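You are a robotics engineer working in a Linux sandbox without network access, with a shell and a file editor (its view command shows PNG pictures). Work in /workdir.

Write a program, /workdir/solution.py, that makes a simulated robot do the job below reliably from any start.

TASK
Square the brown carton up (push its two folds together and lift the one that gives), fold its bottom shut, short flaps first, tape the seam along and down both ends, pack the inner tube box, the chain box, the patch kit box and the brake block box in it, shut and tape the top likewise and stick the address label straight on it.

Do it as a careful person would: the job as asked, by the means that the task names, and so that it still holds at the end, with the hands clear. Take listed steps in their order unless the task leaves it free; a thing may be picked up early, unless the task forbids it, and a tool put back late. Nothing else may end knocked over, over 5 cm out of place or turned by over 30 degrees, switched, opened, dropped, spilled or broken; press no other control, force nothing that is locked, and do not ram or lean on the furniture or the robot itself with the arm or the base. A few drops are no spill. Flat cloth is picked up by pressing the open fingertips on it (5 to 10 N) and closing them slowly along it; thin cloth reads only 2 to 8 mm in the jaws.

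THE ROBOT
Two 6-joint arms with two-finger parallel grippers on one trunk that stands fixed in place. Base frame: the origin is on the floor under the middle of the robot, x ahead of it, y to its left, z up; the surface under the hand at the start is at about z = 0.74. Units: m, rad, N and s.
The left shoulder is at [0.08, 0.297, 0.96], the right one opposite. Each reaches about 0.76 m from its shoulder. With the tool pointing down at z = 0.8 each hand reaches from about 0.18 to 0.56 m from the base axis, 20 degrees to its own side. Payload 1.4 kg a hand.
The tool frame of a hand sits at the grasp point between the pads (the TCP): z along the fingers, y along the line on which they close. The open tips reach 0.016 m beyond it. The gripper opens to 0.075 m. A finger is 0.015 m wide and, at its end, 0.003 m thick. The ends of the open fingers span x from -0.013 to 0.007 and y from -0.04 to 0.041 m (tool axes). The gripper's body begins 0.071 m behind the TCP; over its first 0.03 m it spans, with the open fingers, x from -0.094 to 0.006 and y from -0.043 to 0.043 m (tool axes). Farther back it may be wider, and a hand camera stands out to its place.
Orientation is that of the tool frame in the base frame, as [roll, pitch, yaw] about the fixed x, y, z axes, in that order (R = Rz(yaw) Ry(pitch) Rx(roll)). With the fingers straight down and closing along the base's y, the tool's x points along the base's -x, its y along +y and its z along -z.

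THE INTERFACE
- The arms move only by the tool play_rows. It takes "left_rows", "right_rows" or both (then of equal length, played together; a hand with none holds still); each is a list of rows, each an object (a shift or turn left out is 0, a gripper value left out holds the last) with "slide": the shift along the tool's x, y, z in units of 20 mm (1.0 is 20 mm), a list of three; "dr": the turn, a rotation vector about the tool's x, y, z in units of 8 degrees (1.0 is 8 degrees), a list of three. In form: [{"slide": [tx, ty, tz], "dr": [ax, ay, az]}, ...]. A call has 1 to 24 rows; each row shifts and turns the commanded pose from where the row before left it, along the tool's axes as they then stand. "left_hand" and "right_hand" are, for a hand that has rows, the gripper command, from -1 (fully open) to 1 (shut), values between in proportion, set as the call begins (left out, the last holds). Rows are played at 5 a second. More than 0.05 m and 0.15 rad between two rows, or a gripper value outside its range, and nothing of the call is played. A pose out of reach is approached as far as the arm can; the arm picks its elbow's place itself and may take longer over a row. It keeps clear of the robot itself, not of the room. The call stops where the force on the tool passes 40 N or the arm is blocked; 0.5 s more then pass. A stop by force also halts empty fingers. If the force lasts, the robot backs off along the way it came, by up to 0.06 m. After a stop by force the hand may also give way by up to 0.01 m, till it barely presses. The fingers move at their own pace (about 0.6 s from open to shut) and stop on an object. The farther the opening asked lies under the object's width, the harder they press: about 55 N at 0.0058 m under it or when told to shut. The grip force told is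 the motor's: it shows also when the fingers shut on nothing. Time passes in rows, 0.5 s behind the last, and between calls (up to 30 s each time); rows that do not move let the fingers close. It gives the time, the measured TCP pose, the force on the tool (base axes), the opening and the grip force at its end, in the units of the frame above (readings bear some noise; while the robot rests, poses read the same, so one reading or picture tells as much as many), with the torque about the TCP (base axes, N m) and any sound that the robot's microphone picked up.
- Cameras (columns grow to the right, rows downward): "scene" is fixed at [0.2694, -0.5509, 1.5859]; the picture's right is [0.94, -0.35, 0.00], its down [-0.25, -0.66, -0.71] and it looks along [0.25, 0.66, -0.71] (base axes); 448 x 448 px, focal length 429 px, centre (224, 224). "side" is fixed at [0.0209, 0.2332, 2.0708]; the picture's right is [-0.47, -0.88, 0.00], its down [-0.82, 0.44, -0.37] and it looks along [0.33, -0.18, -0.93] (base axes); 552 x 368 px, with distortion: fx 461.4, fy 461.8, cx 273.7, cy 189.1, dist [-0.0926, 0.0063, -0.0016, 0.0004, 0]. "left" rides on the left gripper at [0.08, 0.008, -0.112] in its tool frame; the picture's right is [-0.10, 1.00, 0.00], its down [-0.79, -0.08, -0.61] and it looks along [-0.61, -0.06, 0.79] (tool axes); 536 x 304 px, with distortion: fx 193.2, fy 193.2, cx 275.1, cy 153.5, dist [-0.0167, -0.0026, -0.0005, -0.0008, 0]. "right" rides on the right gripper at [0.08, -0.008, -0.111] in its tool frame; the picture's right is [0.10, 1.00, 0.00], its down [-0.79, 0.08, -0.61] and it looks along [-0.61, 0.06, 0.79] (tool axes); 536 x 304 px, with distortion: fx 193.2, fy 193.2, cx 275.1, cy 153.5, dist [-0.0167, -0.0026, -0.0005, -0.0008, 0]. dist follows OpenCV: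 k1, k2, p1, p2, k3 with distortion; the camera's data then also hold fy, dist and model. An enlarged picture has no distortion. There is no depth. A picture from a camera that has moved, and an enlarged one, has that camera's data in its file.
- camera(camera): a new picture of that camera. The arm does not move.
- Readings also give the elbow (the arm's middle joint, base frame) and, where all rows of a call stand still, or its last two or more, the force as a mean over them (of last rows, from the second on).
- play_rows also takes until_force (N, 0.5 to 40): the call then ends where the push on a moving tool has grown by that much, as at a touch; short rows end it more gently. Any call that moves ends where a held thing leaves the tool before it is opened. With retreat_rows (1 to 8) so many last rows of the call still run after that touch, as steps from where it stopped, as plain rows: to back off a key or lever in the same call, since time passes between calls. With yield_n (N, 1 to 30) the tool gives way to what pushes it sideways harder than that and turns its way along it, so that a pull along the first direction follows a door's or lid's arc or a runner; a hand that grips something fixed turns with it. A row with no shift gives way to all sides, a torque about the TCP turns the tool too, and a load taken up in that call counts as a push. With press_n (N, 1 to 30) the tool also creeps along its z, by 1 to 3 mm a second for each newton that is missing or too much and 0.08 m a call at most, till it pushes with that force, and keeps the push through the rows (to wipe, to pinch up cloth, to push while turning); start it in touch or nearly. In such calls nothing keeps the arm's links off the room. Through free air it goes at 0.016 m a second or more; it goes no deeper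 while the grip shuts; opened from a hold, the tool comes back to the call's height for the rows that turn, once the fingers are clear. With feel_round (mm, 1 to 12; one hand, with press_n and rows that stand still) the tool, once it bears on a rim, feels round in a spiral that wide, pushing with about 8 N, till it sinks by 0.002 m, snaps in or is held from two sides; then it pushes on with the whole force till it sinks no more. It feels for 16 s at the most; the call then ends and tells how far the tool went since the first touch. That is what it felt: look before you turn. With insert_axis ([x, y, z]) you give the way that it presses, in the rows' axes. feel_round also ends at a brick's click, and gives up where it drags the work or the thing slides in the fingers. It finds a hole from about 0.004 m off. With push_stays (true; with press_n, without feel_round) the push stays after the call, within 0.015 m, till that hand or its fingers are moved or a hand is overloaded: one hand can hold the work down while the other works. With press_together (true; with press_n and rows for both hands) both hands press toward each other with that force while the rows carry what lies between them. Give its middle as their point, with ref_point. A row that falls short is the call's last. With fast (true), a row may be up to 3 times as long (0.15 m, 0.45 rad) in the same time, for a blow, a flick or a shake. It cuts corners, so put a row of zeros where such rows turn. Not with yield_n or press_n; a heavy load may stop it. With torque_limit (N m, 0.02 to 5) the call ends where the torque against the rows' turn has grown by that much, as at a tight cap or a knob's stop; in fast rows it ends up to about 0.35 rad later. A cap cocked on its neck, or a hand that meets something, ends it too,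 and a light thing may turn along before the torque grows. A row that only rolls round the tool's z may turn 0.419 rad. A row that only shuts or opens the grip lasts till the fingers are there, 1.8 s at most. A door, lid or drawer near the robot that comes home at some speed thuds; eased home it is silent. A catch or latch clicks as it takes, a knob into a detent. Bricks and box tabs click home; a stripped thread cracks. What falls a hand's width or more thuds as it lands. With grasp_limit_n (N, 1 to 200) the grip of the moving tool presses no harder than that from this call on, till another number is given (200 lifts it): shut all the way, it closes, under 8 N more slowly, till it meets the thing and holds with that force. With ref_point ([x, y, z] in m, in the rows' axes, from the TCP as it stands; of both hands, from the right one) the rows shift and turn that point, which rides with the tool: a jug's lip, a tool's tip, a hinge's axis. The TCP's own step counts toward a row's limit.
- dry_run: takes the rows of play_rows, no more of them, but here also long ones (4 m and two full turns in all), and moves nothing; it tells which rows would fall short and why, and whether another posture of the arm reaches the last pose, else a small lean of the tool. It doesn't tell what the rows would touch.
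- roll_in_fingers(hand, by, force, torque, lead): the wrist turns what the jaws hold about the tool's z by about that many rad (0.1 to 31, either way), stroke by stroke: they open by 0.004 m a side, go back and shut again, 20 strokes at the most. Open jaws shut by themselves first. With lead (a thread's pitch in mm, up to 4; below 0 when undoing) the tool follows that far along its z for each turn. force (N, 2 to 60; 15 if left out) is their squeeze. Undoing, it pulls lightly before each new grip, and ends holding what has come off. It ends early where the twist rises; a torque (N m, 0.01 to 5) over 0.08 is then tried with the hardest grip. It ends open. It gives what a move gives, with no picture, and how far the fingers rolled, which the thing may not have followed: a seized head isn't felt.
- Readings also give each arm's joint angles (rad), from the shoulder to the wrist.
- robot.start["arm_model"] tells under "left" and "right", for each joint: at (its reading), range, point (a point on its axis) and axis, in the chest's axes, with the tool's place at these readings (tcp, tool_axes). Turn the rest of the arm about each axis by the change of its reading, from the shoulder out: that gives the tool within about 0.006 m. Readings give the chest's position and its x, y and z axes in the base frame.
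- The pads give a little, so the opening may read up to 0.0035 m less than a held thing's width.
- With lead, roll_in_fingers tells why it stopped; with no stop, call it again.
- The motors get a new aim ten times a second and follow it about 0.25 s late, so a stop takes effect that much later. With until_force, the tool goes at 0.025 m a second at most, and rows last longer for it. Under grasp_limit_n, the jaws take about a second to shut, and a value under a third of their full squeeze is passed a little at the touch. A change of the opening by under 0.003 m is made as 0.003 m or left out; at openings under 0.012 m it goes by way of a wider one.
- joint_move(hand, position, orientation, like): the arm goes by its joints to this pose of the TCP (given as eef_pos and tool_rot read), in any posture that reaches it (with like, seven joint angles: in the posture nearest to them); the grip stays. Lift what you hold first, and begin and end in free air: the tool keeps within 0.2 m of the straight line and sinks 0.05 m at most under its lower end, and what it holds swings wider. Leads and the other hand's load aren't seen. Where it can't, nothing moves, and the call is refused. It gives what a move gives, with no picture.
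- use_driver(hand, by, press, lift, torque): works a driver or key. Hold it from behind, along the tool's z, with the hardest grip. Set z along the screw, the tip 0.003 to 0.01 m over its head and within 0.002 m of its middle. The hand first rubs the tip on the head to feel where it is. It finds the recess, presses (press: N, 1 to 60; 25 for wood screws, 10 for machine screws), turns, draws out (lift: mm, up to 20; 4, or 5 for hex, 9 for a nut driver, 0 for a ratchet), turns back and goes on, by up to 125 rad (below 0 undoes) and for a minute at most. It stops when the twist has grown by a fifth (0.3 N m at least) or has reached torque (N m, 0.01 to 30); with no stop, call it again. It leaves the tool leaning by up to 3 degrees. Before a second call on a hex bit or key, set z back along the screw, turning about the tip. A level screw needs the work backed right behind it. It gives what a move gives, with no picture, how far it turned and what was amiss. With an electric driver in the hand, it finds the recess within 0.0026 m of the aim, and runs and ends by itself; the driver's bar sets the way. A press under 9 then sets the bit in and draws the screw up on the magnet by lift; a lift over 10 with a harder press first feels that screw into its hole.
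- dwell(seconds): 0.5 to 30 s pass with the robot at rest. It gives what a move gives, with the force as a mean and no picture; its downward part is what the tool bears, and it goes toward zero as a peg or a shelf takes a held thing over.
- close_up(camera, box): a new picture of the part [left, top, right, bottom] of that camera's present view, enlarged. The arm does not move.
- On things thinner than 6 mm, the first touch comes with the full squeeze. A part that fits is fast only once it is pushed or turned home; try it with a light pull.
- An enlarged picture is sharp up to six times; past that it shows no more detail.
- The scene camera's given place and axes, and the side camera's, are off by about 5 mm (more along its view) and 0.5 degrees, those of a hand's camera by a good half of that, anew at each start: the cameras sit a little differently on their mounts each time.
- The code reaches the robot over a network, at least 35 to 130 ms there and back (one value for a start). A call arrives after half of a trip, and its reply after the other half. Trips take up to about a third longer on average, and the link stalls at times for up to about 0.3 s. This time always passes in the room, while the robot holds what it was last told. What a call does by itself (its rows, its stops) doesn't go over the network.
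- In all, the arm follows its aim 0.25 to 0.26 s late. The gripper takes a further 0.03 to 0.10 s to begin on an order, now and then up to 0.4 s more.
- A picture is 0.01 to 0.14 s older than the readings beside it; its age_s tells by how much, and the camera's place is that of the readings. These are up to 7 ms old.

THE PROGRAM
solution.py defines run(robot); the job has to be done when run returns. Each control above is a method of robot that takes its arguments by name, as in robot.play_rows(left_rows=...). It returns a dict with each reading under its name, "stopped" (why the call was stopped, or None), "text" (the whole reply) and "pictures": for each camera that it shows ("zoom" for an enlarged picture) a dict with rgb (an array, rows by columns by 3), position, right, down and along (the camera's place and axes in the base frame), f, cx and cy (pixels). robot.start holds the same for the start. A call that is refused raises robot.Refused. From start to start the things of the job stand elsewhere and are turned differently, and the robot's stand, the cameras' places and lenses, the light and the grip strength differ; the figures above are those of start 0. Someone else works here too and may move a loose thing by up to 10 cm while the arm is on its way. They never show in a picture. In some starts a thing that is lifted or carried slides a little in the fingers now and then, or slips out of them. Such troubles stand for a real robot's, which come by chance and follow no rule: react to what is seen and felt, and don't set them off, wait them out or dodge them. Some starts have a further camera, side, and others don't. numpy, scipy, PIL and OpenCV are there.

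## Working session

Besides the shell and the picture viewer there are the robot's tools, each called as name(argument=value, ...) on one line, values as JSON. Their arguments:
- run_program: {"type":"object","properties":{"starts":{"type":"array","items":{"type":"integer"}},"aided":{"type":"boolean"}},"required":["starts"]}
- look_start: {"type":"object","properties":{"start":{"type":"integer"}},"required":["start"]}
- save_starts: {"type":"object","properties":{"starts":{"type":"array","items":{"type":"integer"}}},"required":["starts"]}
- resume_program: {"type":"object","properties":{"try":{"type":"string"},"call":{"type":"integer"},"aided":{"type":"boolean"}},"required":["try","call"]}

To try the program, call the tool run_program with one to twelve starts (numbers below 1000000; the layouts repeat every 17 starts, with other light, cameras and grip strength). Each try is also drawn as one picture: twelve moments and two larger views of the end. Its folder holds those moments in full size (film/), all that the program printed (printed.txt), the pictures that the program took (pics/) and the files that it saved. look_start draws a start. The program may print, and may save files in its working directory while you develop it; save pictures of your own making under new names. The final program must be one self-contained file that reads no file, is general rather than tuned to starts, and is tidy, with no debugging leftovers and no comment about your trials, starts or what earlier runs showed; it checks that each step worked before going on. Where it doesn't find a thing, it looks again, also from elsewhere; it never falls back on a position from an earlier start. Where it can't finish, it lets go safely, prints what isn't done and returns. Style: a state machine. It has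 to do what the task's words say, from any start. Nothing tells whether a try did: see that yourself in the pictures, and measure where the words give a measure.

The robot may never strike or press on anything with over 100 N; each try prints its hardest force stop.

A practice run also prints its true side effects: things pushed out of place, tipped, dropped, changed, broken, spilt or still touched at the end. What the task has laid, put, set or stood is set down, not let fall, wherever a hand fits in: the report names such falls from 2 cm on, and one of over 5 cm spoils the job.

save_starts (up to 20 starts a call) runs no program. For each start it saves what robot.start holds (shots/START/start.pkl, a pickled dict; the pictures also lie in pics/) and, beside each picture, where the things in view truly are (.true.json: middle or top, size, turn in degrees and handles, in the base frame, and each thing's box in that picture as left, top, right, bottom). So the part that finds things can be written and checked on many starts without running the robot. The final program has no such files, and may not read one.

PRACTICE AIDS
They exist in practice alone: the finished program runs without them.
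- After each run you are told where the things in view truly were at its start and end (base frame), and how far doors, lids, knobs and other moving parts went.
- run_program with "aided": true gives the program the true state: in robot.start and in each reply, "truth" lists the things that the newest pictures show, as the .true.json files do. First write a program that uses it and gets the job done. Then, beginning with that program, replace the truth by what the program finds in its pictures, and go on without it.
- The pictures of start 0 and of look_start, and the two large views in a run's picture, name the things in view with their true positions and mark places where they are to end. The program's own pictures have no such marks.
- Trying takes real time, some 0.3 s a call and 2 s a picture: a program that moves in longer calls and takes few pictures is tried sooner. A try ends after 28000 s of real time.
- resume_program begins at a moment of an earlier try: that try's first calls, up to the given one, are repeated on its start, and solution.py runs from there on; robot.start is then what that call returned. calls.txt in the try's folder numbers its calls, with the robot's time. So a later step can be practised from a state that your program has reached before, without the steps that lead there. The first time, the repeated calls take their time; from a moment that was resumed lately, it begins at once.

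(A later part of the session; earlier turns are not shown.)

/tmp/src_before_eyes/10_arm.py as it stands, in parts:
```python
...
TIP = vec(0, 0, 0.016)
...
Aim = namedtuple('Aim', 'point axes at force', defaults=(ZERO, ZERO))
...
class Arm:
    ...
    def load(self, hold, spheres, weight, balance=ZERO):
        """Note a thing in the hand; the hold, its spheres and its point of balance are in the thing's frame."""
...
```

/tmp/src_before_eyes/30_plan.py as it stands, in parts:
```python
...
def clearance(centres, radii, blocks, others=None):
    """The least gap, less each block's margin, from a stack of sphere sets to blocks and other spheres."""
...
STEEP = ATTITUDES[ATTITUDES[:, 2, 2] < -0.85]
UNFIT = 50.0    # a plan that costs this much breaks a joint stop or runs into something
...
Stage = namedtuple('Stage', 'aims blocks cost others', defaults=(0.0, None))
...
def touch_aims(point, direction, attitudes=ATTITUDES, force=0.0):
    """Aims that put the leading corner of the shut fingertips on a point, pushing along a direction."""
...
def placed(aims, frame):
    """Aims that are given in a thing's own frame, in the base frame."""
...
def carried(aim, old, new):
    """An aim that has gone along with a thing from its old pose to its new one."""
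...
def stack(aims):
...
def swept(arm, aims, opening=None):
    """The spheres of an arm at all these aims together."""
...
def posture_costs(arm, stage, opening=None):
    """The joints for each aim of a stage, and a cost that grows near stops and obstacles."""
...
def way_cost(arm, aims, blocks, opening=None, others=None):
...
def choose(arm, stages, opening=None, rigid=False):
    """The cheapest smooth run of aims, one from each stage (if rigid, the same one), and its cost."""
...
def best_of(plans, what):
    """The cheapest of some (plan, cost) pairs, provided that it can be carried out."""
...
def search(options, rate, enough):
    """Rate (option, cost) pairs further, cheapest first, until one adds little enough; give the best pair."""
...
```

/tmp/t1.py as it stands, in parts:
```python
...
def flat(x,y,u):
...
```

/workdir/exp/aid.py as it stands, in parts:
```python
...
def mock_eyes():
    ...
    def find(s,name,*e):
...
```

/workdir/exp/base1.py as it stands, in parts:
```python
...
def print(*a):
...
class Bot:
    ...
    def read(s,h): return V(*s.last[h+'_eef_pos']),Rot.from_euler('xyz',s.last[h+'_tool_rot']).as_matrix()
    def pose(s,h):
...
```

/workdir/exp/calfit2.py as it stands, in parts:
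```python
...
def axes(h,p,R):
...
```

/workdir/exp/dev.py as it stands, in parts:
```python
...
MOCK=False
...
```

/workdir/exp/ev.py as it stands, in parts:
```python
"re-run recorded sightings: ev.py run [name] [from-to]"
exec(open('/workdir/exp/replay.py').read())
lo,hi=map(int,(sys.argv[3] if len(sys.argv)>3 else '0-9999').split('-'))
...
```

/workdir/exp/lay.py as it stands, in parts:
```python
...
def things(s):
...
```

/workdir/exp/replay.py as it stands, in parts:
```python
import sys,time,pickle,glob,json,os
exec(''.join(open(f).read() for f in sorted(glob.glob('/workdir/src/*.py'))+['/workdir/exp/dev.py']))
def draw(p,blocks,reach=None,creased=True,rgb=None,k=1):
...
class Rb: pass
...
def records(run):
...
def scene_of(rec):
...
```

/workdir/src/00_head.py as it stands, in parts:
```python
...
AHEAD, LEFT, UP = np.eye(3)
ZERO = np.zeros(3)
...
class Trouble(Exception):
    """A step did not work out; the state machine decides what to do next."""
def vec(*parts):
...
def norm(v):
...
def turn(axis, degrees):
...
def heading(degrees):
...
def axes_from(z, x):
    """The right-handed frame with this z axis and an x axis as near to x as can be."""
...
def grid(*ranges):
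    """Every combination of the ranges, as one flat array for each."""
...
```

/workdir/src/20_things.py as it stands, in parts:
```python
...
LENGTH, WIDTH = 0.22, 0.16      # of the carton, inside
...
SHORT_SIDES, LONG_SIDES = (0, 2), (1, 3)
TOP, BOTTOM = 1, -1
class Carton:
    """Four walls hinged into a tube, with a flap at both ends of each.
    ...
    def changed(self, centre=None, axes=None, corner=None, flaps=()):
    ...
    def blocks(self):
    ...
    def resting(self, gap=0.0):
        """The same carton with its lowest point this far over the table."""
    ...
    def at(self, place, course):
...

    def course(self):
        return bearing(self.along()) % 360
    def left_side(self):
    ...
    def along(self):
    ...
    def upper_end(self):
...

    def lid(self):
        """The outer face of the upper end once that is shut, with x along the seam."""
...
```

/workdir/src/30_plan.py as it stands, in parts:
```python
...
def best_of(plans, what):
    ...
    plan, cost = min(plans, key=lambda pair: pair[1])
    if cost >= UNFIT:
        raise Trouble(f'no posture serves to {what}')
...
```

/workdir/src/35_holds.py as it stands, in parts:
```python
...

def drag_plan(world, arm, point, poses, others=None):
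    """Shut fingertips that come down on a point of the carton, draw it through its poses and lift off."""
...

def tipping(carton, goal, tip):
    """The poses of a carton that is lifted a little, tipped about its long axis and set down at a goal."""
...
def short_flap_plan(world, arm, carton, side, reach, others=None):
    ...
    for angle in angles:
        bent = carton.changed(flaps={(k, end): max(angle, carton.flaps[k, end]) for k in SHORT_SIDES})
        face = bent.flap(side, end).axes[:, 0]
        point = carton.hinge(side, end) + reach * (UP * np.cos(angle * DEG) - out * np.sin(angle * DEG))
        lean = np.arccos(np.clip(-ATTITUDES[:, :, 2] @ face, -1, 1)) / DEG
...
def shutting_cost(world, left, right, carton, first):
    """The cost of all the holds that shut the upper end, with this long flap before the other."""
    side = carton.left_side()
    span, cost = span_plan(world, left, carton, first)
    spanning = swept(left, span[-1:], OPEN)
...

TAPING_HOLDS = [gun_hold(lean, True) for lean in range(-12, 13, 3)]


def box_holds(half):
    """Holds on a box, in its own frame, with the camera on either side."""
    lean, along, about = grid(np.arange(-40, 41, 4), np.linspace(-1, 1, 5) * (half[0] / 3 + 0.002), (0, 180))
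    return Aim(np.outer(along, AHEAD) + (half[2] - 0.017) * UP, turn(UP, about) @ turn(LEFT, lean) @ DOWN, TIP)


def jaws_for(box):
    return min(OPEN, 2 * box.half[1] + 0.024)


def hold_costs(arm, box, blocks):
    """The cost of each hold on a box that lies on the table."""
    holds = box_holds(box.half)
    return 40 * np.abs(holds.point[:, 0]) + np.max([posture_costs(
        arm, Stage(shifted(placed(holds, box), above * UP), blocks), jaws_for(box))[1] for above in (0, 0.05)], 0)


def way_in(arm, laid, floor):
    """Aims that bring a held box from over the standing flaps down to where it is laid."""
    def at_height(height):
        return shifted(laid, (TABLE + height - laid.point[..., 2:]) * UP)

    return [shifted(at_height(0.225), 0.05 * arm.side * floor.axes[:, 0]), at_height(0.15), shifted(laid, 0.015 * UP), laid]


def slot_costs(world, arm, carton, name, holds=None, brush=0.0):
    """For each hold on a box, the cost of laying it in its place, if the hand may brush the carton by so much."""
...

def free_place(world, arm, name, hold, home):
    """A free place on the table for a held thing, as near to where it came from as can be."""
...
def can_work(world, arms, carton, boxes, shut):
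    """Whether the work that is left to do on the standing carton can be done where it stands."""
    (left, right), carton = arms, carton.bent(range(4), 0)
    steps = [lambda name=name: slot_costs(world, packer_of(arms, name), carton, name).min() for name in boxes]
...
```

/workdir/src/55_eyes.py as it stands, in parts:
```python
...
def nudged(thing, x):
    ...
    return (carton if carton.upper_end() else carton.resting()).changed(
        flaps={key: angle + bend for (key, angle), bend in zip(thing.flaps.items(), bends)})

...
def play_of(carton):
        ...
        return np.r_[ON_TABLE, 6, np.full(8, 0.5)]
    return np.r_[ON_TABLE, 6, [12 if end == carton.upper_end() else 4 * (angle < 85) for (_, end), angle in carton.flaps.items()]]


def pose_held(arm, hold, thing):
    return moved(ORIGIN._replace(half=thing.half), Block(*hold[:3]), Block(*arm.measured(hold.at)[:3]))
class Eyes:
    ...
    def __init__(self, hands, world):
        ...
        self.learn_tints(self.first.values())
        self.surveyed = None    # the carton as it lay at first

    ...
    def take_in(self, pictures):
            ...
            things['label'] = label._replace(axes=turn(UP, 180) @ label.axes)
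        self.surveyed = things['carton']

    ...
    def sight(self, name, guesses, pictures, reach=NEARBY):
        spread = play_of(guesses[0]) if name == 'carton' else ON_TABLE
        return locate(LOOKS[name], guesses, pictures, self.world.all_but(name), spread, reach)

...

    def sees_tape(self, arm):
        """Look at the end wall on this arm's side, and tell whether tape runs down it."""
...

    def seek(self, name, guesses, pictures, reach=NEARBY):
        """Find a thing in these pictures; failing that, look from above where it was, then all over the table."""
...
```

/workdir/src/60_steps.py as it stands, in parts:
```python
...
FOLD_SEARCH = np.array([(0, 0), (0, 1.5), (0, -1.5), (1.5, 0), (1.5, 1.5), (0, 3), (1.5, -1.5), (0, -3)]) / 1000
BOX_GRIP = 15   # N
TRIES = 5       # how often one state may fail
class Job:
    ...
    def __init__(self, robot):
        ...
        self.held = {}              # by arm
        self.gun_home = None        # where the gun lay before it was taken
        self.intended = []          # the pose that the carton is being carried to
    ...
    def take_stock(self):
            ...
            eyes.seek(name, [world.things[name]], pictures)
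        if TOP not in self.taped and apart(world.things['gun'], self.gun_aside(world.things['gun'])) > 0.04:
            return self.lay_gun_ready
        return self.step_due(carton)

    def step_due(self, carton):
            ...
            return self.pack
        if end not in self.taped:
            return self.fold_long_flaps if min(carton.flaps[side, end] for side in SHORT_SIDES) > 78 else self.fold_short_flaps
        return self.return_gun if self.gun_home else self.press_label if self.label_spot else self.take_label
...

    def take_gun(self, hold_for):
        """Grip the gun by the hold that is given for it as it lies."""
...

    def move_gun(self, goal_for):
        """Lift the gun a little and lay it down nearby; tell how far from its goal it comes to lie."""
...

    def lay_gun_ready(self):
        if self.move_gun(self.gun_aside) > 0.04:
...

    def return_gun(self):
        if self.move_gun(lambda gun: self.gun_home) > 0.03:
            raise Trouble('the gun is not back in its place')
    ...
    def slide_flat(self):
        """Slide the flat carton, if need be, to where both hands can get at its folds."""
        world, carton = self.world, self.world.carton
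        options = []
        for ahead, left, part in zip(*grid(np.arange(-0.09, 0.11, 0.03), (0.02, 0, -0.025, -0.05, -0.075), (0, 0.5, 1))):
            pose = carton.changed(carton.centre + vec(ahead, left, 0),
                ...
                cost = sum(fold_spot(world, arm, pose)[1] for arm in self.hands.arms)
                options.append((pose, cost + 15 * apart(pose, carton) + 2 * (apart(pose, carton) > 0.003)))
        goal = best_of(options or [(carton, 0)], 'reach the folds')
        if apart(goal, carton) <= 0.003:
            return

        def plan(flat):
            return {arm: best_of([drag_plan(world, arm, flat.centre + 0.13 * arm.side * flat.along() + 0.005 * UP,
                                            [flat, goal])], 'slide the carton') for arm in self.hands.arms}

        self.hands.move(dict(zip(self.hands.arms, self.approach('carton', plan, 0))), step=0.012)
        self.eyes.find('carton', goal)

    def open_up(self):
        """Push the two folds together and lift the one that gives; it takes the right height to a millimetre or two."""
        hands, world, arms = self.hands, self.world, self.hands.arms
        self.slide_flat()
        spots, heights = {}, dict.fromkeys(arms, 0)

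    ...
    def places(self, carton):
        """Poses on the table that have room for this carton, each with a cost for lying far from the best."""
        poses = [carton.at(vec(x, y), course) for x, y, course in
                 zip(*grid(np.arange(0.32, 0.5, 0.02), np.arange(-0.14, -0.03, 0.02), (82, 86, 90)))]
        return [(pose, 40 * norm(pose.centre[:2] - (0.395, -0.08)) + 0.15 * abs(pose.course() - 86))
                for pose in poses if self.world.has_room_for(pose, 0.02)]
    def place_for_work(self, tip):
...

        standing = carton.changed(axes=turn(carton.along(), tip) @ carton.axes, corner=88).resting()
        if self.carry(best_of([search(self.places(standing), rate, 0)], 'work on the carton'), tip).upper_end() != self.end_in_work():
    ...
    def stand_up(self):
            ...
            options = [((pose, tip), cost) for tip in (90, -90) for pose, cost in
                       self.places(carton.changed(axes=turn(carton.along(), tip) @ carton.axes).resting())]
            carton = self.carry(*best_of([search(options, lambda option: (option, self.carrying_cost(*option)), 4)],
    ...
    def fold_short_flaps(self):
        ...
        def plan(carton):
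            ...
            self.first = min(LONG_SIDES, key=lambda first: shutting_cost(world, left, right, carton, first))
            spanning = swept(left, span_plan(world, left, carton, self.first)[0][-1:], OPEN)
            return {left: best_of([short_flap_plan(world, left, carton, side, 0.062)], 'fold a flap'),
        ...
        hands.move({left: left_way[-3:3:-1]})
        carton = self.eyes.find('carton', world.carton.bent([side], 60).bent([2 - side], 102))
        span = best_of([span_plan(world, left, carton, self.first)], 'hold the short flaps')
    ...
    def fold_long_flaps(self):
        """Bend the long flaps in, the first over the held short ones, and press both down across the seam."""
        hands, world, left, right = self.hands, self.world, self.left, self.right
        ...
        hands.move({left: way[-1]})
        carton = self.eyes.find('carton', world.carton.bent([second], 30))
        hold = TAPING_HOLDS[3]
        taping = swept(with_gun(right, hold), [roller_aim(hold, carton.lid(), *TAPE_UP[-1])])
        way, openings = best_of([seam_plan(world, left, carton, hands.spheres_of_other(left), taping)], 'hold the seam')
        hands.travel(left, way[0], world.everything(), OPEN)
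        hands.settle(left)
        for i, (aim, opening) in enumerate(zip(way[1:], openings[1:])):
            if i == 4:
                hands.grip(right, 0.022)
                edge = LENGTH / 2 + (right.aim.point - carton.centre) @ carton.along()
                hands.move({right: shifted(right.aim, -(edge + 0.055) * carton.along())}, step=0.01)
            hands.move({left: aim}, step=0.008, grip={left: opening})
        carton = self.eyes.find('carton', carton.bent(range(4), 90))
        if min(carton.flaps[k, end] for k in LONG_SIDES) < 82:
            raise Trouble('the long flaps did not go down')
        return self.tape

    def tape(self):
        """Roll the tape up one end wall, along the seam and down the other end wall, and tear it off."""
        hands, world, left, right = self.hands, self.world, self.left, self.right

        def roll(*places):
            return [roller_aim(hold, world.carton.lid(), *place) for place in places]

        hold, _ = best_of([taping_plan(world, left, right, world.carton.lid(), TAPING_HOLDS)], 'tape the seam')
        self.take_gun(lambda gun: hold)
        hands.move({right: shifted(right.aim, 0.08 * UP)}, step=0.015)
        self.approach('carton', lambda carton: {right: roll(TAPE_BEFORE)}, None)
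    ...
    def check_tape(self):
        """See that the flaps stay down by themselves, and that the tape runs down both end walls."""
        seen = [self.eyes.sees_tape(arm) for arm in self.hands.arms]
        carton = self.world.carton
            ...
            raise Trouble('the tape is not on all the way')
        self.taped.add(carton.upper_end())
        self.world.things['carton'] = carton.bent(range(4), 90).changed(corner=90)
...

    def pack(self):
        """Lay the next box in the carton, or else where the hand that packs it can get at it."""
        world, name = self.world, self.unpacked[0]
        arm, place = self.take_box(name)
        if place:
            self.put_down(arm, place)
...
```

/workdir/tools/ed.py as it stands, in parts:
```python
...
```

```bash
cd /workdir/tools; python3 - <<'EOF'
from ed import *
sub('20','''    def course(self):''','''    def squared(self):
        """The standing carton once its short flaps have pushed it square; both pairs of walls give alike."""
        return self.changed(axes=self.axes @ turn(UP, (90 - self.corner) / 2), corner=90) if self.upper_end() else self

    def course(self):''')
sub('35','''        bent = carton.changed(flaps={(k, end): max(angle, carton.flaps[k, end]) for k in SHORT_SIDES})
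''','''        bent = carton.changed(flaps={(k, end): max(angle, carton.flaps[k, end]) for k in SHORT_SIDES})
        bent = bent.squared() if angle > 25 else bent
''')
sub('35','''    side = carton.left_side()
    span, cost''','''    side, carton = carton.left_side(), carton.squared()
    span, cost''')
sub('35','arms, carton.bent(range(4), 0)','arms, carton.squared().bent(range(4), 0)')
sub('60','span_plan(world, left, carton, self.first)[0][-1:]','span_plan(world, left, carton.squared(), self.first)[0][-1:]')
sub('60','''        poses = [carton.at(vec(x, y), course) for x, y, course in
                 zip(*grid(np.arange(0.32, 0.5, 0.02), np.arange(-0.14, -0.03, 0.02), (82, 86, 90)))]
        return [(pose, 40 * norm(pose.centre[:2] - (0.395, -0.08)) + 0.15 * abs(pose.course() - 86))''','''        course = 86 + carton.course() - carton.squared().course()
        poses = [carton.at(vec(x, y), course + more) for x, y, more in
                 zip(*grid(np.arange(0.32, 0.5, 0.02), np.arange(-0.14, -0.03, 0.02), (-4, 0, 4)))]
        return [(pose, 40 * norm(pose.centre[:2] - (0.395, -0.08)) + 0.15 * abs(pose.course() - course))''')
sub('60',"@ carton.axes, corner=88).resting()","@ carton.axes).resting()")
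# drag with friction fed forward
between('35','def drag_plan','def tipping','''def drag_plan(world, arm, point, start, goal):
    """Shut fingertips that come down on a point of the carton, draw it to a goal and lift off."""
    way = carried(Aim(point, LEVEL), start, goal).point - point
    drag = 2.2 * way / max(norm(way), 0.005) - 5 * UP
    moments = [(start, 0.03, ZERO), (start, 0, ZERO), (start, 0, -5 * UP), (start, 0, drag), (goal, 0, drag),
               (goal, 0, -3 * UP), (goal, 0, ZERO), (goal, 0.05, ZERO)]
    return choose(arm, [Stage(shifted(carried(touch_aims(point, -UP, STEEP), start, pose), above * UP, force),
                              world.clutter(), 2 * (1 + STEEP[:, 2, 2])) for pose, above, force in moments], 0, rigid=True)


''')
sub('60','''                                            [flat, goal])], 'slide the carton')''','''                                            flat, goal)], 'slide the carton')''')
sub('60','''        if apart(goal, carton) <= 0.003:
            return
''','''        if apart(goal, carton) <= 0.003:
            return False
''')
sub('60','''        self.eyes.find('carton', goal)

''','''        return apart(self.eyes.find('carton', goal), goal) > 0.005

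''')
sub('60','''to where both hands can get at its folds."""''','''to where both hands can get at its folds; tell if it fell short."""''')
sub('60','''        self.slide_flat()
''','''        for _ in range(3):
            if not self.slide_flat():
                break
''')
# vision of shut flaps
sub('55','''flaps={key: angle + bend for (key, angle), bend in zip(thing.flaps.items(), bends)})''','''flaps={key: min(angle + bend, 90 if key[0] in LONG_SIDES else 130) for (key, angle), bend in zip(thing.flaps.items(), bends)})''')
between('55','''    return np.r_[ON_TABLE, 6, [12 if''','def pose_held','''    covered = {end: min(carton.flaps[side, end] for side in LONG_SIDES) > 80 for end in (TOP, BOTTOM)}
    return np.r_[ON_TABLE, 1 if max(carton.flaps.values()) > 80 else 6,
                 [0 if covered[end] and side in SHORT_SIDES else 12 if end == carton.upper_end() else 4
                  for side, end in carton.flaps]]


''')
between('55','    def sees_tape','    def seek','''    def look_at_ends(self):
        """Bring the hands' cameras before the two end walls of the standing carton."""
        carton = self.world.carton
        for arm in self.hands.arms[::-1]:
            out = arm.side * carton.along()
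            for aim in self.viewpoints(arm, carton.centre + LENGTH / 2 * out, self.world.everything(), 1, -out - 0.5 * UP):
                self.hands.travel(arm, aim, self.world.everything(), rest=1)

    def tape_shows(self):
        """Whether the seam and the middles of both end walls are warmer in colour than the card beside them."""
        carton, lid = self.world.carton, self.world.carton.lid()
        spots = [vec(along, 0, 0.002) for along in (-0.08, 0, 0.08)] + [vec(side * 0.115, 0, -0.025) for side in (-1, 1)]
        points = lid.centre + (np.array(spots)[:, None] + np.outer((-0.05, -0.006, 0.006, 0.05), LEFT)) @ lid.axes.T
        gains = []
        for picture in self.glance(lid.centre, 0.2):
            picture.attend(LOOKS['carton'], self.world.clutter())
            pixels, depth = picture.project(points)
            bare = depth < picture.depths(pixels.reshape(-1, 2), carton.blocks()).reshape(depth.shape)
            warmth = picture.sample(picture.colours[..., 0], pixels)
            gain = warmth[:, 1:3].min(1) - warmth[:, ::3].mean(1)
            gains.append(np.where(np.all(bare & picture.shows(pixels, depth), 1), gain, -1))
        return np.max(gains, 0).min() > 0.12

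''')
between('60','''        seen = [self.eyes.sees_tape''','''        self.taped.add''','''        self.eyes.look_at_ends()
        carton = self.eyes.find('carton', self.world.carton, sprung_back(self.world.carton))
        if not carton.is_shut() or not self.eyes.tape_shows():
            raise Trouble('the tape is not on all the way')
''')
sub('20','''    def lid(self):''','''    def is_shut(self):
        return min(self.flaps[side, self.upper_end()] for side in LONG_SIDES) > 80

    def lid(self):''')
sub('55','''        return locate(LOOKS[name], guesses, pictures, self.world.all_but(name), spread, reach)''','''        return locate(LOOKS[name], guesses, pictures, self.world.all_but(name, *['carton'] * (name == 'label')), spread, reach)''')
# seam hold as a state of its own
between('60',"        carton = self.eyes.find('carton', world.carton.bent([second], 30))","    def tape(self)",'''        self.eyes.find('carton', world.carton.bent([second], 30))
        return self.hold_seam

    def hold_seam(self):
        """Press both long flaps down with the left jaws, which take the first one over from the right."""
        hands, world, left, right = self.hands, self.world, self.left, self.right
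        carton = world.carton
        taping = swept(with_gun(right, TAPING_HOLDS[3]), [roller_aim(TAPING_HOLDS[3], carton.lid(), *TAPE_UP[-1])])
        way, openings = best_of([seam_plan(world, left, carton, hands.spheres_of_other(left), taping)], 'hold the seam')
        hands.travel(left, way[0], world.everything(), openings[0])
        hands.settle(left)
        for i, (aim, opening) in enumerate(zip(way[1:], openings[1:])):
            if i == 4 and not carton.is_shut():
                hands.grip(right, 0.022)
                edge = LENGTH / 2 + (right.aim.point - carton.centre) @ carton.along()
                hands.move({right: shifted(right.aim, -(edge + 0.055) * carton.along())}, step=0.01)
            hands.move({left: aim}, step=0.008, grip={left: opening})
        if not self.eyes.find('carton', carton.bent(SHORT_SIDES, 90).bent(LONG_SIDES, 88)).is_shut():
            raise Trouble('the long flaps did not go down')
        return self.tape

''')
sub('60','''"""Bend the long flaps in, the first over the held short ones, and press both down across the seam."""''','''"""Bend the long flaps in; the right jaws bend the first over the held short ones, and keep hold of it."""''')
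sub('60','''        if end not in self.taped:
            return self.fold''','''        if end not in self.taped and carton.is_shut():
            return self.hold_seam
        if end not in self.taped:
            return self.fold''')
EOF
cd ..; cat > /tmp/t8.py <<'EOF'
exec(open('/workdir/exp/replay.py').read().replace("exec(''.join(open(f).read()","exec(''.join(open(f).read().replace('return np.max(gains, 0).min() > 0.12','return np.round(gains,2)')",1))
for rec in records('092'):
    if rec['n'] in (329,724,260):
        r,E,P=scene_of(rec); E.world.things['carton']=E.sight('carton',r['guesses'],P).thing; E.glance=lambda *a:P; print(E.tape_shows())
EOF
export OMP_NUM_THREADS=1; python3 /tmp/t8.py; MIN=7 python3 exp/ev.py 092
```

```text
[[-1.   -1.   -1.   -1.   -1.  ]
 [-1.   -1.   -1.   -1.   -0.02]
 [-1.   -1.   -1.   -0.01 -1.  ]]
[[ 0.55  0.54 -1.    0.6  -1.  ]
 [ 0.02  0.05  0.07 -1.    0.31]
 [-1.    0.54 -1.    0.52 -1.  ]]
[[ 0.57 -1.   -1.   -1.   -1.  ]
 [-1.   -1.    0.58 -1.   -1.  ]
 [ 0.52 -1.   -1.   -1.   -1.  ]]
204 fold_short_flaps carton 5.07/0.07 +2 +9 -1 yaw+0.0 th-6 B0+4 B1-5 T2-3 B2+7 <<<
220 pinch carton 8.22/0.10 +2 +1 -1 yaw+0.4 th-0 T0-9 T1+4 <<<
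260 fold_long_flaps carton 3.95/0.07 +1 +2 -1 yaw+0.2 th-0 T0-10 <<<
280 tape carton 3.56/0.06 +2 +2 -1 yaw+0.0 th-0 T0-10 B2+3 <<<
323 sees_tape carton 2.58/0.03 -0 -8 -1 yaw-1.0 th+0 T0-8 B0+6 T2+6 B2+6 <<<
361 carry carton 7.20/0.19 +1 -6 +3 yaw-0.0 th+3 B1-4 
443 pack carton 3.76/0.09 +1 -0 +3 yaw-0.2 th-0 B1-7 T2-6 B3-3 
561 pack carton 3.87/0.16 +2 +0 +3 yaw+0.1 th+0 T0-3 B1-8 T2-6 
611 pinch carton 5.76/0.17 -1 -4 +3 yaw-1.7 th-1 T0+3 T1+4 <<<
619 fold_long_flaps carton 4.14/0.20 +2 -1 +3 yaw-0.4 th-1 T0+4 T1+3 B1-3 T2+4 T3-7 
628 pinch carton 3.76/0.24 +2 -1 +3 yaw-1.1 th-2 T0+4 T1+3 B1-5 T2+5 T3-8 <<<
770 take_label label 0.00/0.43 +114 +17 -24 yaw-0.3 <<<
```

```bash
cd /workdir/tools; python3 - <<'EOF'
from ed import *
sub('60',"world.carton.bent([side], 60)","world.carton.squared().bent([side], 60)")
sub('55',"bare = depth < picture","bare = depth - 0.008 < picture")
EOF
cd ..; export OMP_NUM_THREADS=1; python3 /tmp/t8.py; tools/job.sh "None,troubles=0"; cat > tools/mockall.sh <<'EOF'
#!/bin/bash
cd /workdir; export OMP_NUM_THREADS=1; mkdir -p /tmp/m; echo "${@:-$(seq 0 16)}" | tr ' ' '\n' | xargs -P2 -I{} sh -c 'LAY={} python3 tools/mock.py $(({}%17)) > /tmp/m/{}.txt 2>&1'
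for n in ${@:-$(seq 0 16)}; do echo "$n: $(grep -c '^===' /tmp/m/$n.txt) $(grep -E 'TROUBLE|Done|Error' /tmp/m/$n.txt | cut -c1-130 | head -3) $(tail -1 /tmp/m/$n.txt | cut -d, -f2)"; done
EOF
chmod +x tools/mockall.sh; time tools/mockall.sh
```

```text
[[-1.   -1.   -1.   -1.   -1.  ]
 [-1.   -1.   -1.   -1.   -0.02]
 [-1.   -1.   -1.   -0.01 -1.  ]]
[[ 0.55  0.54 -1.    0.6  -1.  ]
 [ 0.02  0.05  0.07 -1.    0.31]
 [-1.    0.54 -1.    0.52 -1.  ]]
[[ 0.57 -1.   -1.    0.57 -1.  ]
 [-1.   -1.    0.58 -1.    0.42]
 [ 0.52 -1.   -1.    0.57 -1.  ]]
0: 16 TROUBLE no posture serves to pack the patch kit box #260 ['pack:2134', 'take_box:2121', 'approach:1740', 'plan:2117', 'best_of:569  cpu 51.5
1: 29 Done.  cpu 57.5
2: 29 Done.  cpu 55.6
3: 29 Done.  cpu 47.5
4: 15 TROUBLE no posture serves to pack the chain box #236 ['pack:2134', 'take_box:2121', 'approach:1740', 'plan:2117', 'best_of:569']  cpu 32.8
5: 24 TROUBLE no posture serves to take the label #430 ['take_label:2173', 'approach:1740', 'plan:2168', 'best_of:569']  cpu 42.3
6: 26 TROUBLE no posture serves to take the label #481 ['take_label:2173', 'approach:1740', 'plan:2168', 'best_of:569']  cpu 45.0
7: 10 TROUBLE no posture serves to take the gun #121 ['tape:2077', 'take_gun:1817', 'approach:1740', 'plan:1815', 'best_of:569']  cpu 17.2
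8: 4 TROUBLE no posture serves to reach the folds #22 ['open_up:1886', 'slide_flat:1871', 'best_of:569']  cpu 1.4
9: 10 TROUBLE no posture serves to take the gun #121 ['tape:2077', 'take_gun:1817', 'approach:1740', 'plan:1815', 'best_of:569']  cpu 17.2
10: 25 TROUBLE no posture serves to take the label #447 ['take_label:2173', 'approach:1740', 'plan:2168', 'best_of:569']  cpu 48.8
11: 15 TROUBLE no posture serves to pack the patch kit box #243 ['pack:2134', 'take_box:2121', 'approach:1740', 'plan:2117', 'best_of:569  cpu 34.0
12: 25 TROUBLE no posture serves to take the label #461 ['take_label:2173', 'approach:1740', 'plan:2168', 'best_of:569']  cpu 47.9
13: 6 TROUBLE no posture serves to work on the carton #58 ['stand_up:1990', 'place_for_work:1973', 'best_of:569']  cpu 17.0
14: 4 TROUBLE no posture serves to reach the folds #22 ['open_up:1886', 'slide_flat:1871', 'best_of:569']  cpu 4.1
15: 14 TROUBLE no posture serves to pack the chain box #224 ['pack:2134', 'take_box:2121', 'approach:1740', 'plan:2117', 'best_of:569']  cpu 31.4
16: 17 TROUBLE no posture serves to pack the brake block box #285 ['pack:2134', 'take_box:2121', 'approach:1740', 'plan:2117', 'best_of:5  cpu 33.5
real	5m5.071s
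user	9m27.353s
sys	0m19.422s
```

```bash
cd /workdir; for n in 8 14 13 7 5 6 10 12; do echo "-- $n"; grep -A2 TROUBLE /tmp/m/$n.txt | tail -2| cut -c1-200; done; python3 - <<'EOF'
import json
L=json.load(open('exp/layouts.json'))
import numpy as np
for k,v in L.items(): print(k,'edge',v['edge'],'sign',v['sign'],'cart',np.round(v['carton'],2).tolist(),'gun',np.round(v['gun'],2).tolist(),'lab',np.round(v['label'],2).tolist(),' '.join('(%.2f %.2f %.0f)'%(b[0],b[1],b[2]%180) for b in v['boxes']))
EOF
```

```text
-- 8
cost right 78 of 4: 0:[ 0.44 -0.48  0.77] sph18/49 -5mm; 0:[ 0.44 -0.48  0.77] sph20/49 -8mm; 1:[ 0.44 -0.48  0.77] sph20/49 -5mm; 1:[ 0.44 -0.48  0.77] sph20/49 -6mm
cost right 64 of 4: 0:[ 0.44 -0.48  0.77] sph18/49 -2mm; 0:[ 0.44 -0.48  0.77] sph18/49 -2mm
-- 14
cost right 78 of 4: 0:[ 0.44 -0.48  0.77] sph16/49 -9mm; 0:[ 0.44 -0.48  0.77] sph16/49 -0mm; 0:[ 0.52 -0.46  0.77] sph20/49 -9mm; 1:[ 0.44 -0.48  0.77] sph19/49 -4mm; 1:[ 0.52 -0.46  0.77] sph20/49 -
cost right 81 of 4: 0:[ 0.44 -0.48  0.77] sph16/49 -18mm; 0:[ 0.44 -0.48  0.77] sph16/49 -15mm; 0:[ 0.44 -0.48  0.77] sph19/49 -4mm; 0:[ 0.52 -0.46  0.77] sph20/49 -9mm; 1:[ 0.44 -0.48  0.77] sph16/49
-- 13
squeeze_plan left 66 of 16: 0:[0.02 0.   0.88] sph41/49 -5mm; 0:[0.26 0.17 0.76] sph37/49 -10mm; 0:trunk* sph37/49 -1mm; 1:[0.02 0.   0.88] sph41/49 -2mm; 1:trunk* sph37/49 -2mm; 2:[0.02 0.   0.88] sp
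squeeze_plan right 152 of 16: 0:joints[-14  -1 178 -54  43   3]; 0:[0.02 0.   0.82] sph37/49 -17mm; 0:trunk* sph37/49 -20mm; 1:joints[ -4   1 179 -62  35  10]; 1:[0.02 0.   0.82] sph37/49 -17mm; 1:tru
-- 7
taping_plan right 99 of 12: 2:joints[ 68  67  14  47 -78 -15]; 3:joints[ 68  67  14  49 -79 -12]; 4:joints[ 69  68  14  52 -82 -14]; 5:joints[ 69  69  13  52 -83 -15]; 6:joints[ 69  69  14  57 -86 -19
plan right 81 of 2: 0:joints[-38  76  14  94 -13 100]
-- 5
plan left 109 of 3: 0:[0.4  0.56 1.  ] sph40/49 -16mm; 2:[0.4  0.56 1.  ] sph39/49 -53mm
=== end #430
-- 6
plan left 115 of 3: 0:joints[ -33   40  121  -26   52 -134]; 1:joints[ -28   43  117  -28   49 -128]; 2:joints[ -41   28  124   -6   58 -146]
=== end #481
-- 10
plan left 69 of 3: 2:joints[ -6   3 178 -67   6 -93]
=== end #447
-- 12
plan left 69 of 3: 2:joints[ -37    1  170  -44   48 -121]
=== end #461
0 edge 0.257 sign [0.71, 0.71, -0.2] cart [0.45, 0.01, -90.0] gun [0.5, -0.38, 5.0] lab [0.62, 0.24, -90.0] (0.33 0.25 156) (0.39 0.39 113) (0.63 0.09 46) (0.49 0.40 154)
1 edge 0.225 sign [0.646, 0.604, -0.06] cart [0.35, -0.03, -91.0] gun [0.47, -0.44, 5.0] lab [0.6, 0.28, -95.0] (0.38 0.22 26) (0.36 0.40 135) (0.49 0.15 72) (0.47 0.34 83)
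2 edge 0.18 sign [0.604, 0.629, -0.045] cart [0.33, 0.07, -80.0] gun [0.4, -0.37, 15.0] lab [0.51, 0.33, -89.0] (0.25 0.46 144) (0.34 0.34 15) (0.36 0.24 97) (0.23 0.28 151)
3 edge 0.268 sign [0.72, 0.72, -0.22] cart [0.45, -0.09, -90.0] gun [0.5, -0.51, 5.0] lab [0.62, 0.14, -90.0] (0.46 0.28 4) (0.36 0.17 151) (0.50 0.06 15) (0.51 0.15 108)
4 edge 0.207 sign [0.68, 0.636, -0.175] cart [0.39, -0.05, -80.0] gun [0.44, -0.42, 17.0] lab [0.61, 0.16, -88.0] (0.29 0.13 22) (0.62 0.27 168) (0.41 0.27 179) (0.38 0.36 103)
5 edge 0.214 sign [0.664, 0.6, -0.19] cart [0.42, -0.05, -88.0] gun [0.5, -0.44, 0.0] lab [0.58, 0.24, -120.0] (0.33 0.16 134) (0.32 0.28 25) (0.45 0.12 138) (0.47 0.21 66)
6 edge 0.214 sign [0.668, 0.62, -0.12] cart [0.4, -0.02, -68.0] gun [0.4, -0.49, 0.0] lab [0.6, 0.17, -59.0] (0.29 0.16 15) (0.30 0.29 161) (0.42 0.18 71) (0.45 0.31 15)
7 edge 0.307 sign [0.68, 0.757, -0.135] cart [0.48, -0.08, -74.0] gun [0.54, -0.46, 8.0] lab [0.7, 0.21, -88.0] (0.38 0.17 129) (0.41 0.29 63) (0.60 0.18 151) (0.62 0.29 61)
8 edge 0.236 sign [0.67, 0.67, -0.16] cart [0.4, -0.04, -90.0] gun [0.45, -0.43, 5.0] lab [0.57, 0.19, -90.0] (0.32 0.15 2) (0.34 0.31 165) (0.45 0.15 87) (0.57 0.04 36)
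9 edge 0.26 sign [0.675, 0.675, -0.13] cart [0.47, -0.12, -71.0] gun [0.51, -0.55, 5.0] lab [0.63, 0.19, -67.0] (0.38 0.12 0) (0.38 0.28 84) (0.51 0.21 160) (0.48 0.10 4)
10 edge 0.14 sign [0.557, 0.54, -0.134] cart [0.29, -0.08, -76.0] gun [0.4, -0.51, -15.0] lab [0.52, 0.24, -90.0] (0.26 0.17 91) (0.24 0.30 125) (0.41 0.23 143) (0.43 0.35 50)
11 edge 0.264 sign [0.718, 0.718, -0.22] cart [0.45, -0.09, -90.0] gun [0.51, -0.52, 5.0] lab [0.62, 0.14, -90.0] (0.48 0.13 29) (0.33 0.24 52) (0.63 -0.01 76) (0.51 0.27 147)
12 edge 0.164 sign [0.654, 0.63, -0.066] cart [0.41, -0.02, -79.0] gun [0.46, -0.44, -8.0] lab [0.51, 0.25, -69.0] (0.36 0.19 35) (0.27 0.33 103) (0.41 0.37 91) (0.56 0.13 85)
13 edge 0.1 sign [0.564, 0.575, -0.19] cart [0.25, -0.01, -85.0] gun [0.4, -0.45, 0.0] lab [0.49, 0.18, -77.0] (0.26 0.17 6) (0.25 0.27 4) (0.44 0.36 10) (0.35 0.26 90)
14 edge 0.236 sign [0.67, 0.67, -0.16] cart [0.4, -0.04, -90.0] gun [0.45, -0.43, 5.0] lab [0.57, 0.19, -90.0] (0.32 0.15 2) (0.30 0.25 59) (0.45 0.15 87) (0.42 0.27 104)
15 edge 0.32 sign [0.771, 0.771, -0.21] cart [0.51, -0.09, -90.0] gun [0.57, -0.49, 5.0] lab [0.68, 0.14, -90.0] (0.45 0.12 168) (0.59 0.09 106) (0.56 0.22 87) (0.49 0.29 16)
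16 edge 0.26 sign [0.7, 0.7, -0.16] cart [0.45, -0.02, -65.0] gun [0.5, -0.39, 17.0] lab [0.69, 0.22, -97.0] (0.38 0.25 150) (0.38 0.38 108) (0.53 0.24 28) (0.66 0.36 73)
```

```bash
cd /workdir/tools; python3 - <<'EOF'
from ed import *
sub('35','''TAPING_HOLDS = [gun_hold(lean, True) for lean in range(-12, 13, 3)]

''','''TAPING_HOLDS = [gun_hold(lean, True) for lean in range(-12, 13, 3)]
GUN_HOLDS = [gun_hold(lean, False) for lean in (0, 10, 20, 30, 40)] + TAPING_HOLDS
GUN_JAWS = 0.055


def grasp_costs(arm, holds, thing, blocks, opening):
    """The cost of each hold on a thing that lies on the table, with the way down to it."""
    return np.max([posture_costs(arm, Stage(shifted(placed(holds, thing), above * UP), blocks), opening)[1]
                   for above in (0, 0.07)], 0)


def gun_costs(world, arm, gun, holds):
    return grasp_costs(arm, stack(holds), gun, world.all_but('gun'), GUN_JAWS)


def gun_aside(world, arm, gun):
    """A place for the gun well to the right and across the arm, where it can be gripped the other way round."""
    here, options = gun_costs(world, arm, gun, GUN_HOLDS), []
    for distance, direction, across in zip(*grid(np.arange(0.33, 0.5, 0.03), range(-70, -10, 5), (70, 82, 94))):
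        axes = turn(UP, direction + across)
        centre = arm.base + distance * heading(direction) - axes @ HANDLE
        place = gun._replace(centre=vec(*centre[:2], gun.centre[2]), axes=axes)
        centres, radii = place.centre + GUN_SPHERES[:, :3] @ axes.T, GUN_SPHERES[:, 3]
        if centres[:, 0].min() > world.table_edge + 0.02 and clearance(centres, radii, world.all_but('gun')) > 0.025:
            cost = np.min(here + gun_costs(world, arm, place, GUN_HOLDS)) + gun_costs(world, arm, place, TAPING_HOLDS).mean()
            options.append((place, cost + 60 * max(centres[:, 1].max() + 0.54, 0) + 3 * apart(place, gun)))
    return best_of(options or [(gun, 0)], 'lay the gun ready')

''')
between('35','''    return 40 * np.abs(holds.point[:, 0]) + np.max''','def way_in','''    return 40 * np.abs(holds.point[:, 0]) + grasp_costs(arm, holds, box, blocks, jaws_for(box))


''')
sub('35','''def free_place(''','''def fetch_plan(world, arm, name):
    """A way to draw a box over the table with the fingertips, to where the jaws can take it; and that place."""
    box, blocks, options = world.things[name], world.all_but(name), []
    for distance, direction in zip(*grid((0.04, 0.07, 0.1, 0.14), range(0, 360, 20))):
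        way = distance * heading(direction)
        goal = box._replace(centre=box.centre + way)
        gap = clearance(np.vstack([corners_of(box) + way * part for part in (0.4, 0.7, 1)]), 0, blocks)
        if goal.centre[0] > world.table_edge + 0.07:
            cost = hold_costs(arm, goal, blocks + [TABLE_TOP]).min() / 2 + 30 * norm(goal.centre - arm.base)
            options.append((goal, cost + 1000 * max(0.01 - gap, 0)))

    def rate(goal):
        way, cost = drag_plan(arm, box.centre + box.half[2] * UP, box, goal, blocks, 3.5)
        return (way, goal), cost

    return search(options, rate, 1)


def free_place(''')
between('35','def drag_plan','def tipping','''def drag_plan(arm, point, start, goal, blocks, press):
    """Shut fingertips that come down on a point of a thing, draw it to a goal and lift off."""
    way, down = carried(Aim(point, LEVEL), start, goal).point - point, -press * UP
    drag = down + 0.45 * press * way / max(norm(way), 0.005)
    moments = [(start, 0.03, ZERO), (start, 0, ZERO), (start, 0, down), (start, 0, drag), (goal, 0, drag),
               (goal, 0, down / 2), (goal, 0, ZERO), (goal, 0.05, ZERO)]
    return choose(arm, [Stage(shifted(carried(touch_aims(point, -UP, STEEP), start, pose), above * UP, force),
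                              blocks, 2 * (1 + STEEP[:, 2, 2])) for pose, above, force in moments], 0, rigid=True)


''')
between('60','''            return {arm: best_of([drag_plan(world''','''        self.hands.move(dict(zip(''','''            return {arm: best_of([drag_plan(arm, flat.centre + 0.13 * arm.side * flat.along() + 0.005 * UP, flat, goal,
                                            world.clutter(), 5)], 'slide the carton') for arm in self.hands.arms}

''')
sub('60','np.arange(-0.09, 0.11, 0.03), (0.02, 0, -0.025, -0.05, -0.075), (0, 0.5, 1)','np.arange(-0.12, 0.13, 0.03), np.arange(-0.15, 0.07, 0.03), (0, 0.5, 1)')
sub('60','''                options.append((pose, cost + 15 * apart(pose, carton) + 2 *''','''                cost += 400 * (pose.centre[0] - WORK_SPOT[0]) ** 2
                options.append((pose, cost + 10 * apart(pose, carton) + 2 *''')
sub('60','pose.centre[:2] - (0.395, -0.08)','pose.centre[:2] - WORK_SPOT')
sub('60','BOX_GRIP = 15 ','WORK_SPOT = vec(0.395, -0.08)   # where both hands get best at the standing carton\nBOX_GRIP = 15 ')
between('60','    def take_gun(','    def return_gun','''    def take_gun(self, holds, costs_for):
        """Grip the gun by the best of some holds, given what each costs in the work that follows."""
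        def plan(gun):
            costs = gun_costs(self.world, self.right, gun, holds) + costs_for(gun)
            aim = placed(best_of(zip(holds, costs), 'take the gun'), gun)
            return {self.right: [shifted(aim, 0.07 * UP), aim]}

        way, = self.approach('gun', plan, GUN_JAWS)
        self.hands.move({self.right: way}, step=0.015)
        self.hands.settle(self.right)
        if not 0.017 < self.hands.grip(self.right, 0) < 0.027:
            raise Trouble('the jaws missed the handle of the gun')
        self.gun_home = self.gun_home or self.world.things['gun']
        self.note_held(self.right, 'gun', ZERO, GUN_SPHERES, GUN_WEIGHT, ROLL)

    def move_gun(self, goal_for):
        """Lift the gun a little and lay it down nearby; tell how far from its goal it comes to lie."""
        self.take_gun(GUN_HOLDS, lambda gun: np.arange(len(GUN_HOLDS)) / 4 + gun_costs(self.world, self.right, goal_for(gun), GUN_HOLDS))
        goal = goal_for(self.held[self.right].home)
        self.hands.move({self.right: shifted(self.right.aim, 0.03 * UP)}, step=0.012)
        return apart(self.put_down(self.right, goal, 0.03), goal)

    def lay_gun_ready(self):
        place = gun_aside(self.world, self.right, self.world.things['gun'])
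        if self.move_gun(lambda gun: place) > 0.04:
            raise Trouble('the gun does not lie where it was laid')
        return self.step_due(self.world.carton)

''')
# simpler: goals are fixed
sub('60','def take_gun(self, holds, costs_for):','def take_gun(self, holds, costs):')
sub('60','''            costs = gun_costs(self.world, self.right, gun, holds) + costs_for(gun)
            aim = placed(best_of(zip(holds, costs), 'take the gun'), gun)
''','''            aim = placed(best_of(zip(holds, costs + gun_costs(self.world, self.right, gun, holds)), 'take the gun'), gun)
''')
sub('60','def move_gun(self, goal_for):','def move_gun(self, goal):')
sub('60','''lambda gun: np.arange(len(GUN_HOLDS)) / 4 + gun_costs(self.world, self.right, goal_for(gun), GUN_HOLDS))
        goal = goal_for(self.held[self.right].home)
''','''np.arange(len(GUN_HOLDS)) / 4 + gun_costs(self.world, self.right, goal, GUN_HOLDS))
''')
sub('60','''        place = gun_aside(self.world, self.right, self.world.things['gun'])
        if self.move_gun(lambda gun: place) > 0.04:''','''        if self.move_gun(gun_aside(self.world, self.right, self.world.things['gun'])) > 0.04:''')
sub('60','lambda gun: self.gun_home','self.gun_home')
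between('60','''        if TOP not in self.taped and apart(world''','''        return self.step_due(carton)''','''        if TOP not in self.taped and not self.gun_is_ready():
            return self.lay_gun_ready
''')
sub('60','''    def lay_gun_ready(self):''','''    def gun_is_ready(self):
        gun = self.world.things['gun']
        return (self.gun_home and (gun.centre + gun.axes @ ROLL)[1] < -0.42
                and np.median(gun_costs(self.world, self.right, gun, TAPING_HOLDS)) < 10)

    def lay_gun_ready(self):''')
between('60','''        hold, _ = best_of([taping_plan''','''        hands.move({right: shifted(right.aim, 0.08''','''        self.take_gun(TAPING_HOLDS, [taping_plan(world, left, right, world.carton.lid(), [hold])[1] for hold in TAPING_HOLDS])
        hold = self.held[right].hold
''')
sub('55','''        self.surveyed = None    # the carton as it lay at first''','''        self.surveyed = False''')
sub('55',"self.surveyed = things['carton']","self.surveyed = True")
# fetch
sub('60','''        arm, place = self.take_box(name)
''','''        if pack_plan(world, self.hands.arms, name)[1] > UNFIT / 2 and name not in self.fetched:
            return self.fetch_box
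        arm, place = self.take_box(name)
''')
sub('60','''    def pack(self):''','''    def fetch_box(self):
        """Draw the next box out from where the jaws cannot get at it."""
        name, goal = self.unpacked[0], None

        def plan(box):
            nonlocal goal
            way, goal = best_of([fetch_plan(self.world, self.left, name)], f'fetch the {name}')
            return {self.left: way}

        self.stand_back(self.right)
        way, = self.approach(name, plan, 0)
        self.hands.move({self.left: way}, step=0.008)
        if apart(self.world.things[name], self.eyes.find(name, goal)) < 0.015:
            raise Trouble(f'the {name} did not come along')
        return self.pack

    def pack(self):''')
sub('60'," > UNFIT / 2 and name not in self.fetched:"," >= UNFIT:")
EOF
cd ..; cat > /tmp/t9.py <<'EOF'
exec(open('/workdir/exp/replay.py').read())
mock_eyes(); MOCK=True
def world_of(n):
    os.environ['LAY']=str(n); r=Rb(); r.start=pickle.load(open('/workdir/shots/%d/start.pkl'%(n%17),'rb')); H=Hands(r); W=World(); E=Eyes.__new__(Eyes); E.hands,E.world=H,W; H.travel=lambda *a:0; E.survey(); return H,W
def standing(W,x=.395,y=-.08,u=86,shut=True):
    c=Carton(ZERO,np.eye(3),90,{(s,e):90*(e<0 or shut) for s in range(4) for e in(1,-1)}).resting().at(vec(x,y),u); W.things['carton']=c; return c
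EOF
cp /tmp/t9.py exp/lab.py; cat > /tmp/t10.py <<'EOF'
exec(open('/workdir/exp/lab.py').read())
def la(label,hold,along,height,pitch): return placed(Aim(vec(along,0,height),turn(LEFT,pitch)@hold,TIP),label)
Y=(-20,-10,0,10,20,30); holds=[(f,y*-f,turn(UP,y*-f)@axes_from(AHEAD,f*LEFT)) for f in(-1,1) for y in Y]
print('   ',' '.join('%4d'%h[1] for h in holds))
for n in range(17):
    H,W=world_of(n); c=standing(W); [W.things.pop(k) for k in SLOTS]; L=W.things['label']; B=W.all_but('label','feeder')+[TABLE_TOP]
    print('%2d '%n,' '.join('%4.0f'%min(way_cost(H.left,[la(L,h,-.077,0,p),la(L,h,-.037,0,p),la(L,h,a,b,p)],B,.02) for p in(25,18,10) for a,b in((-.137,.05),(-.1,.08))) for _,_,h in holds))
for pose in((.395,-.08,86),(.46,-.12,86),(.36,-.12,86),(.395,-.08,58),(.395,-.08,114),(.395,-.18,86),(.395,.02,86),(.395,-.18,58),(.395,-.18,114),(.49,-.08,58),(.49,-.08,114),(.3,-.08,58),(.3,-.08,114)):
    c=standing(W,*pose); L=label_place(c)
    print('   ',' '.join('%4.0f'%way_cost(H.left,[la(L,h,*p) for p in LABEL_DOWN+LABEL_AWAY],W.around()+[c.lid()._replace(half=c.lid().half+.05*UP,centre=c.lid().centre-.05*UP,margin=-.004)],0) for _,_,h in holds),pose)
EOF
python3 /tmp/t10.py
```

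```text
     -20  -10    0   10   20   30   20   10    0  -10  -20  -30
 0     0    0    0    0    0    0    0    0    0    0    0    0
 1     1    0    0    0    0    0    0    0    0    0    0   85
 2     0    0    0    0    0    0    0    0    0    0    0    0
 3     0    0    0    1   70   71   72   69    0    0    0    0
 4     0    0    0    0   87   70   68    0    0    0    0    0
 5   157  132   96   68    0    0    0    1   89   96  118  217
 6    69   92  109  124  144  207   71   71   72   72   70    0
 7     0    0    0    0    0    0    0    0    0    0    0    0
 8     0    0    0    0    0   86    0    0    0    0    0    0
 9     0    0   69   70   89  141   69    0    1    0    0    0
10     1    1    1    1    0    1    0    0    0    1    2  105
11     0    0    0    1   70   71   72   69    0    0    0    0
12    90   70    1   69   92  136    0    0    0    0    1   88
13    70    1   69  107  179  229   89   69    1    0    0   69
14     0    0    0    0    0   70    0    0    0    0    0    0
15     0    0    0    1    1    0    1    0    0    0    0    0
16     0    0    0    0    0    0    0    0    0    0    0    0
       0    0    0    0    0    0   82  101  126  136  143  148 (0.395, -0.08, 86)
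      58    0    0    0    0    0   88  112  122  138  141  150 (0.46, -0.12, 86)
       0    0    0    0    0    0   59   69  101  127  136  148 (0.36, -0.12, 86)
     125  118   65    1    0    0  135  148  139  124  126  138 (0.395, -0.08, 58)
       0    0    0    0    0    1    1    0    0    1   59   71 (0.395, -0.08, 114)
       0    0    0    0    0    0   58   67   96  117  133  138 (0.395, -0.18, 86)
      59    0    0    0    0    0  130  129  136  149  136  122 (0.395, 0.02, 86)
     118  112   61    0    0    0  129  139  150  144  128  132 (0.395, -0.18, 58)
       0    0    0    0    0    0    0    0    0    0    0    1 (0.395, -0.18, 114)
     127  119  113   88   61    0  146  150  129  124  132  140 (0.49, -0.08, 58)
       0    0    0    0    0    0    0    0    1   59   82  117 (0.49, -0.08, 114)
      91   59    0    0    0    0  132  139  152  135  122  115 (0.3, -0.08, 58)
       0    1   79   98  114  118  127  114  118  109   67   58 (0.3, -0.08, 114)
```

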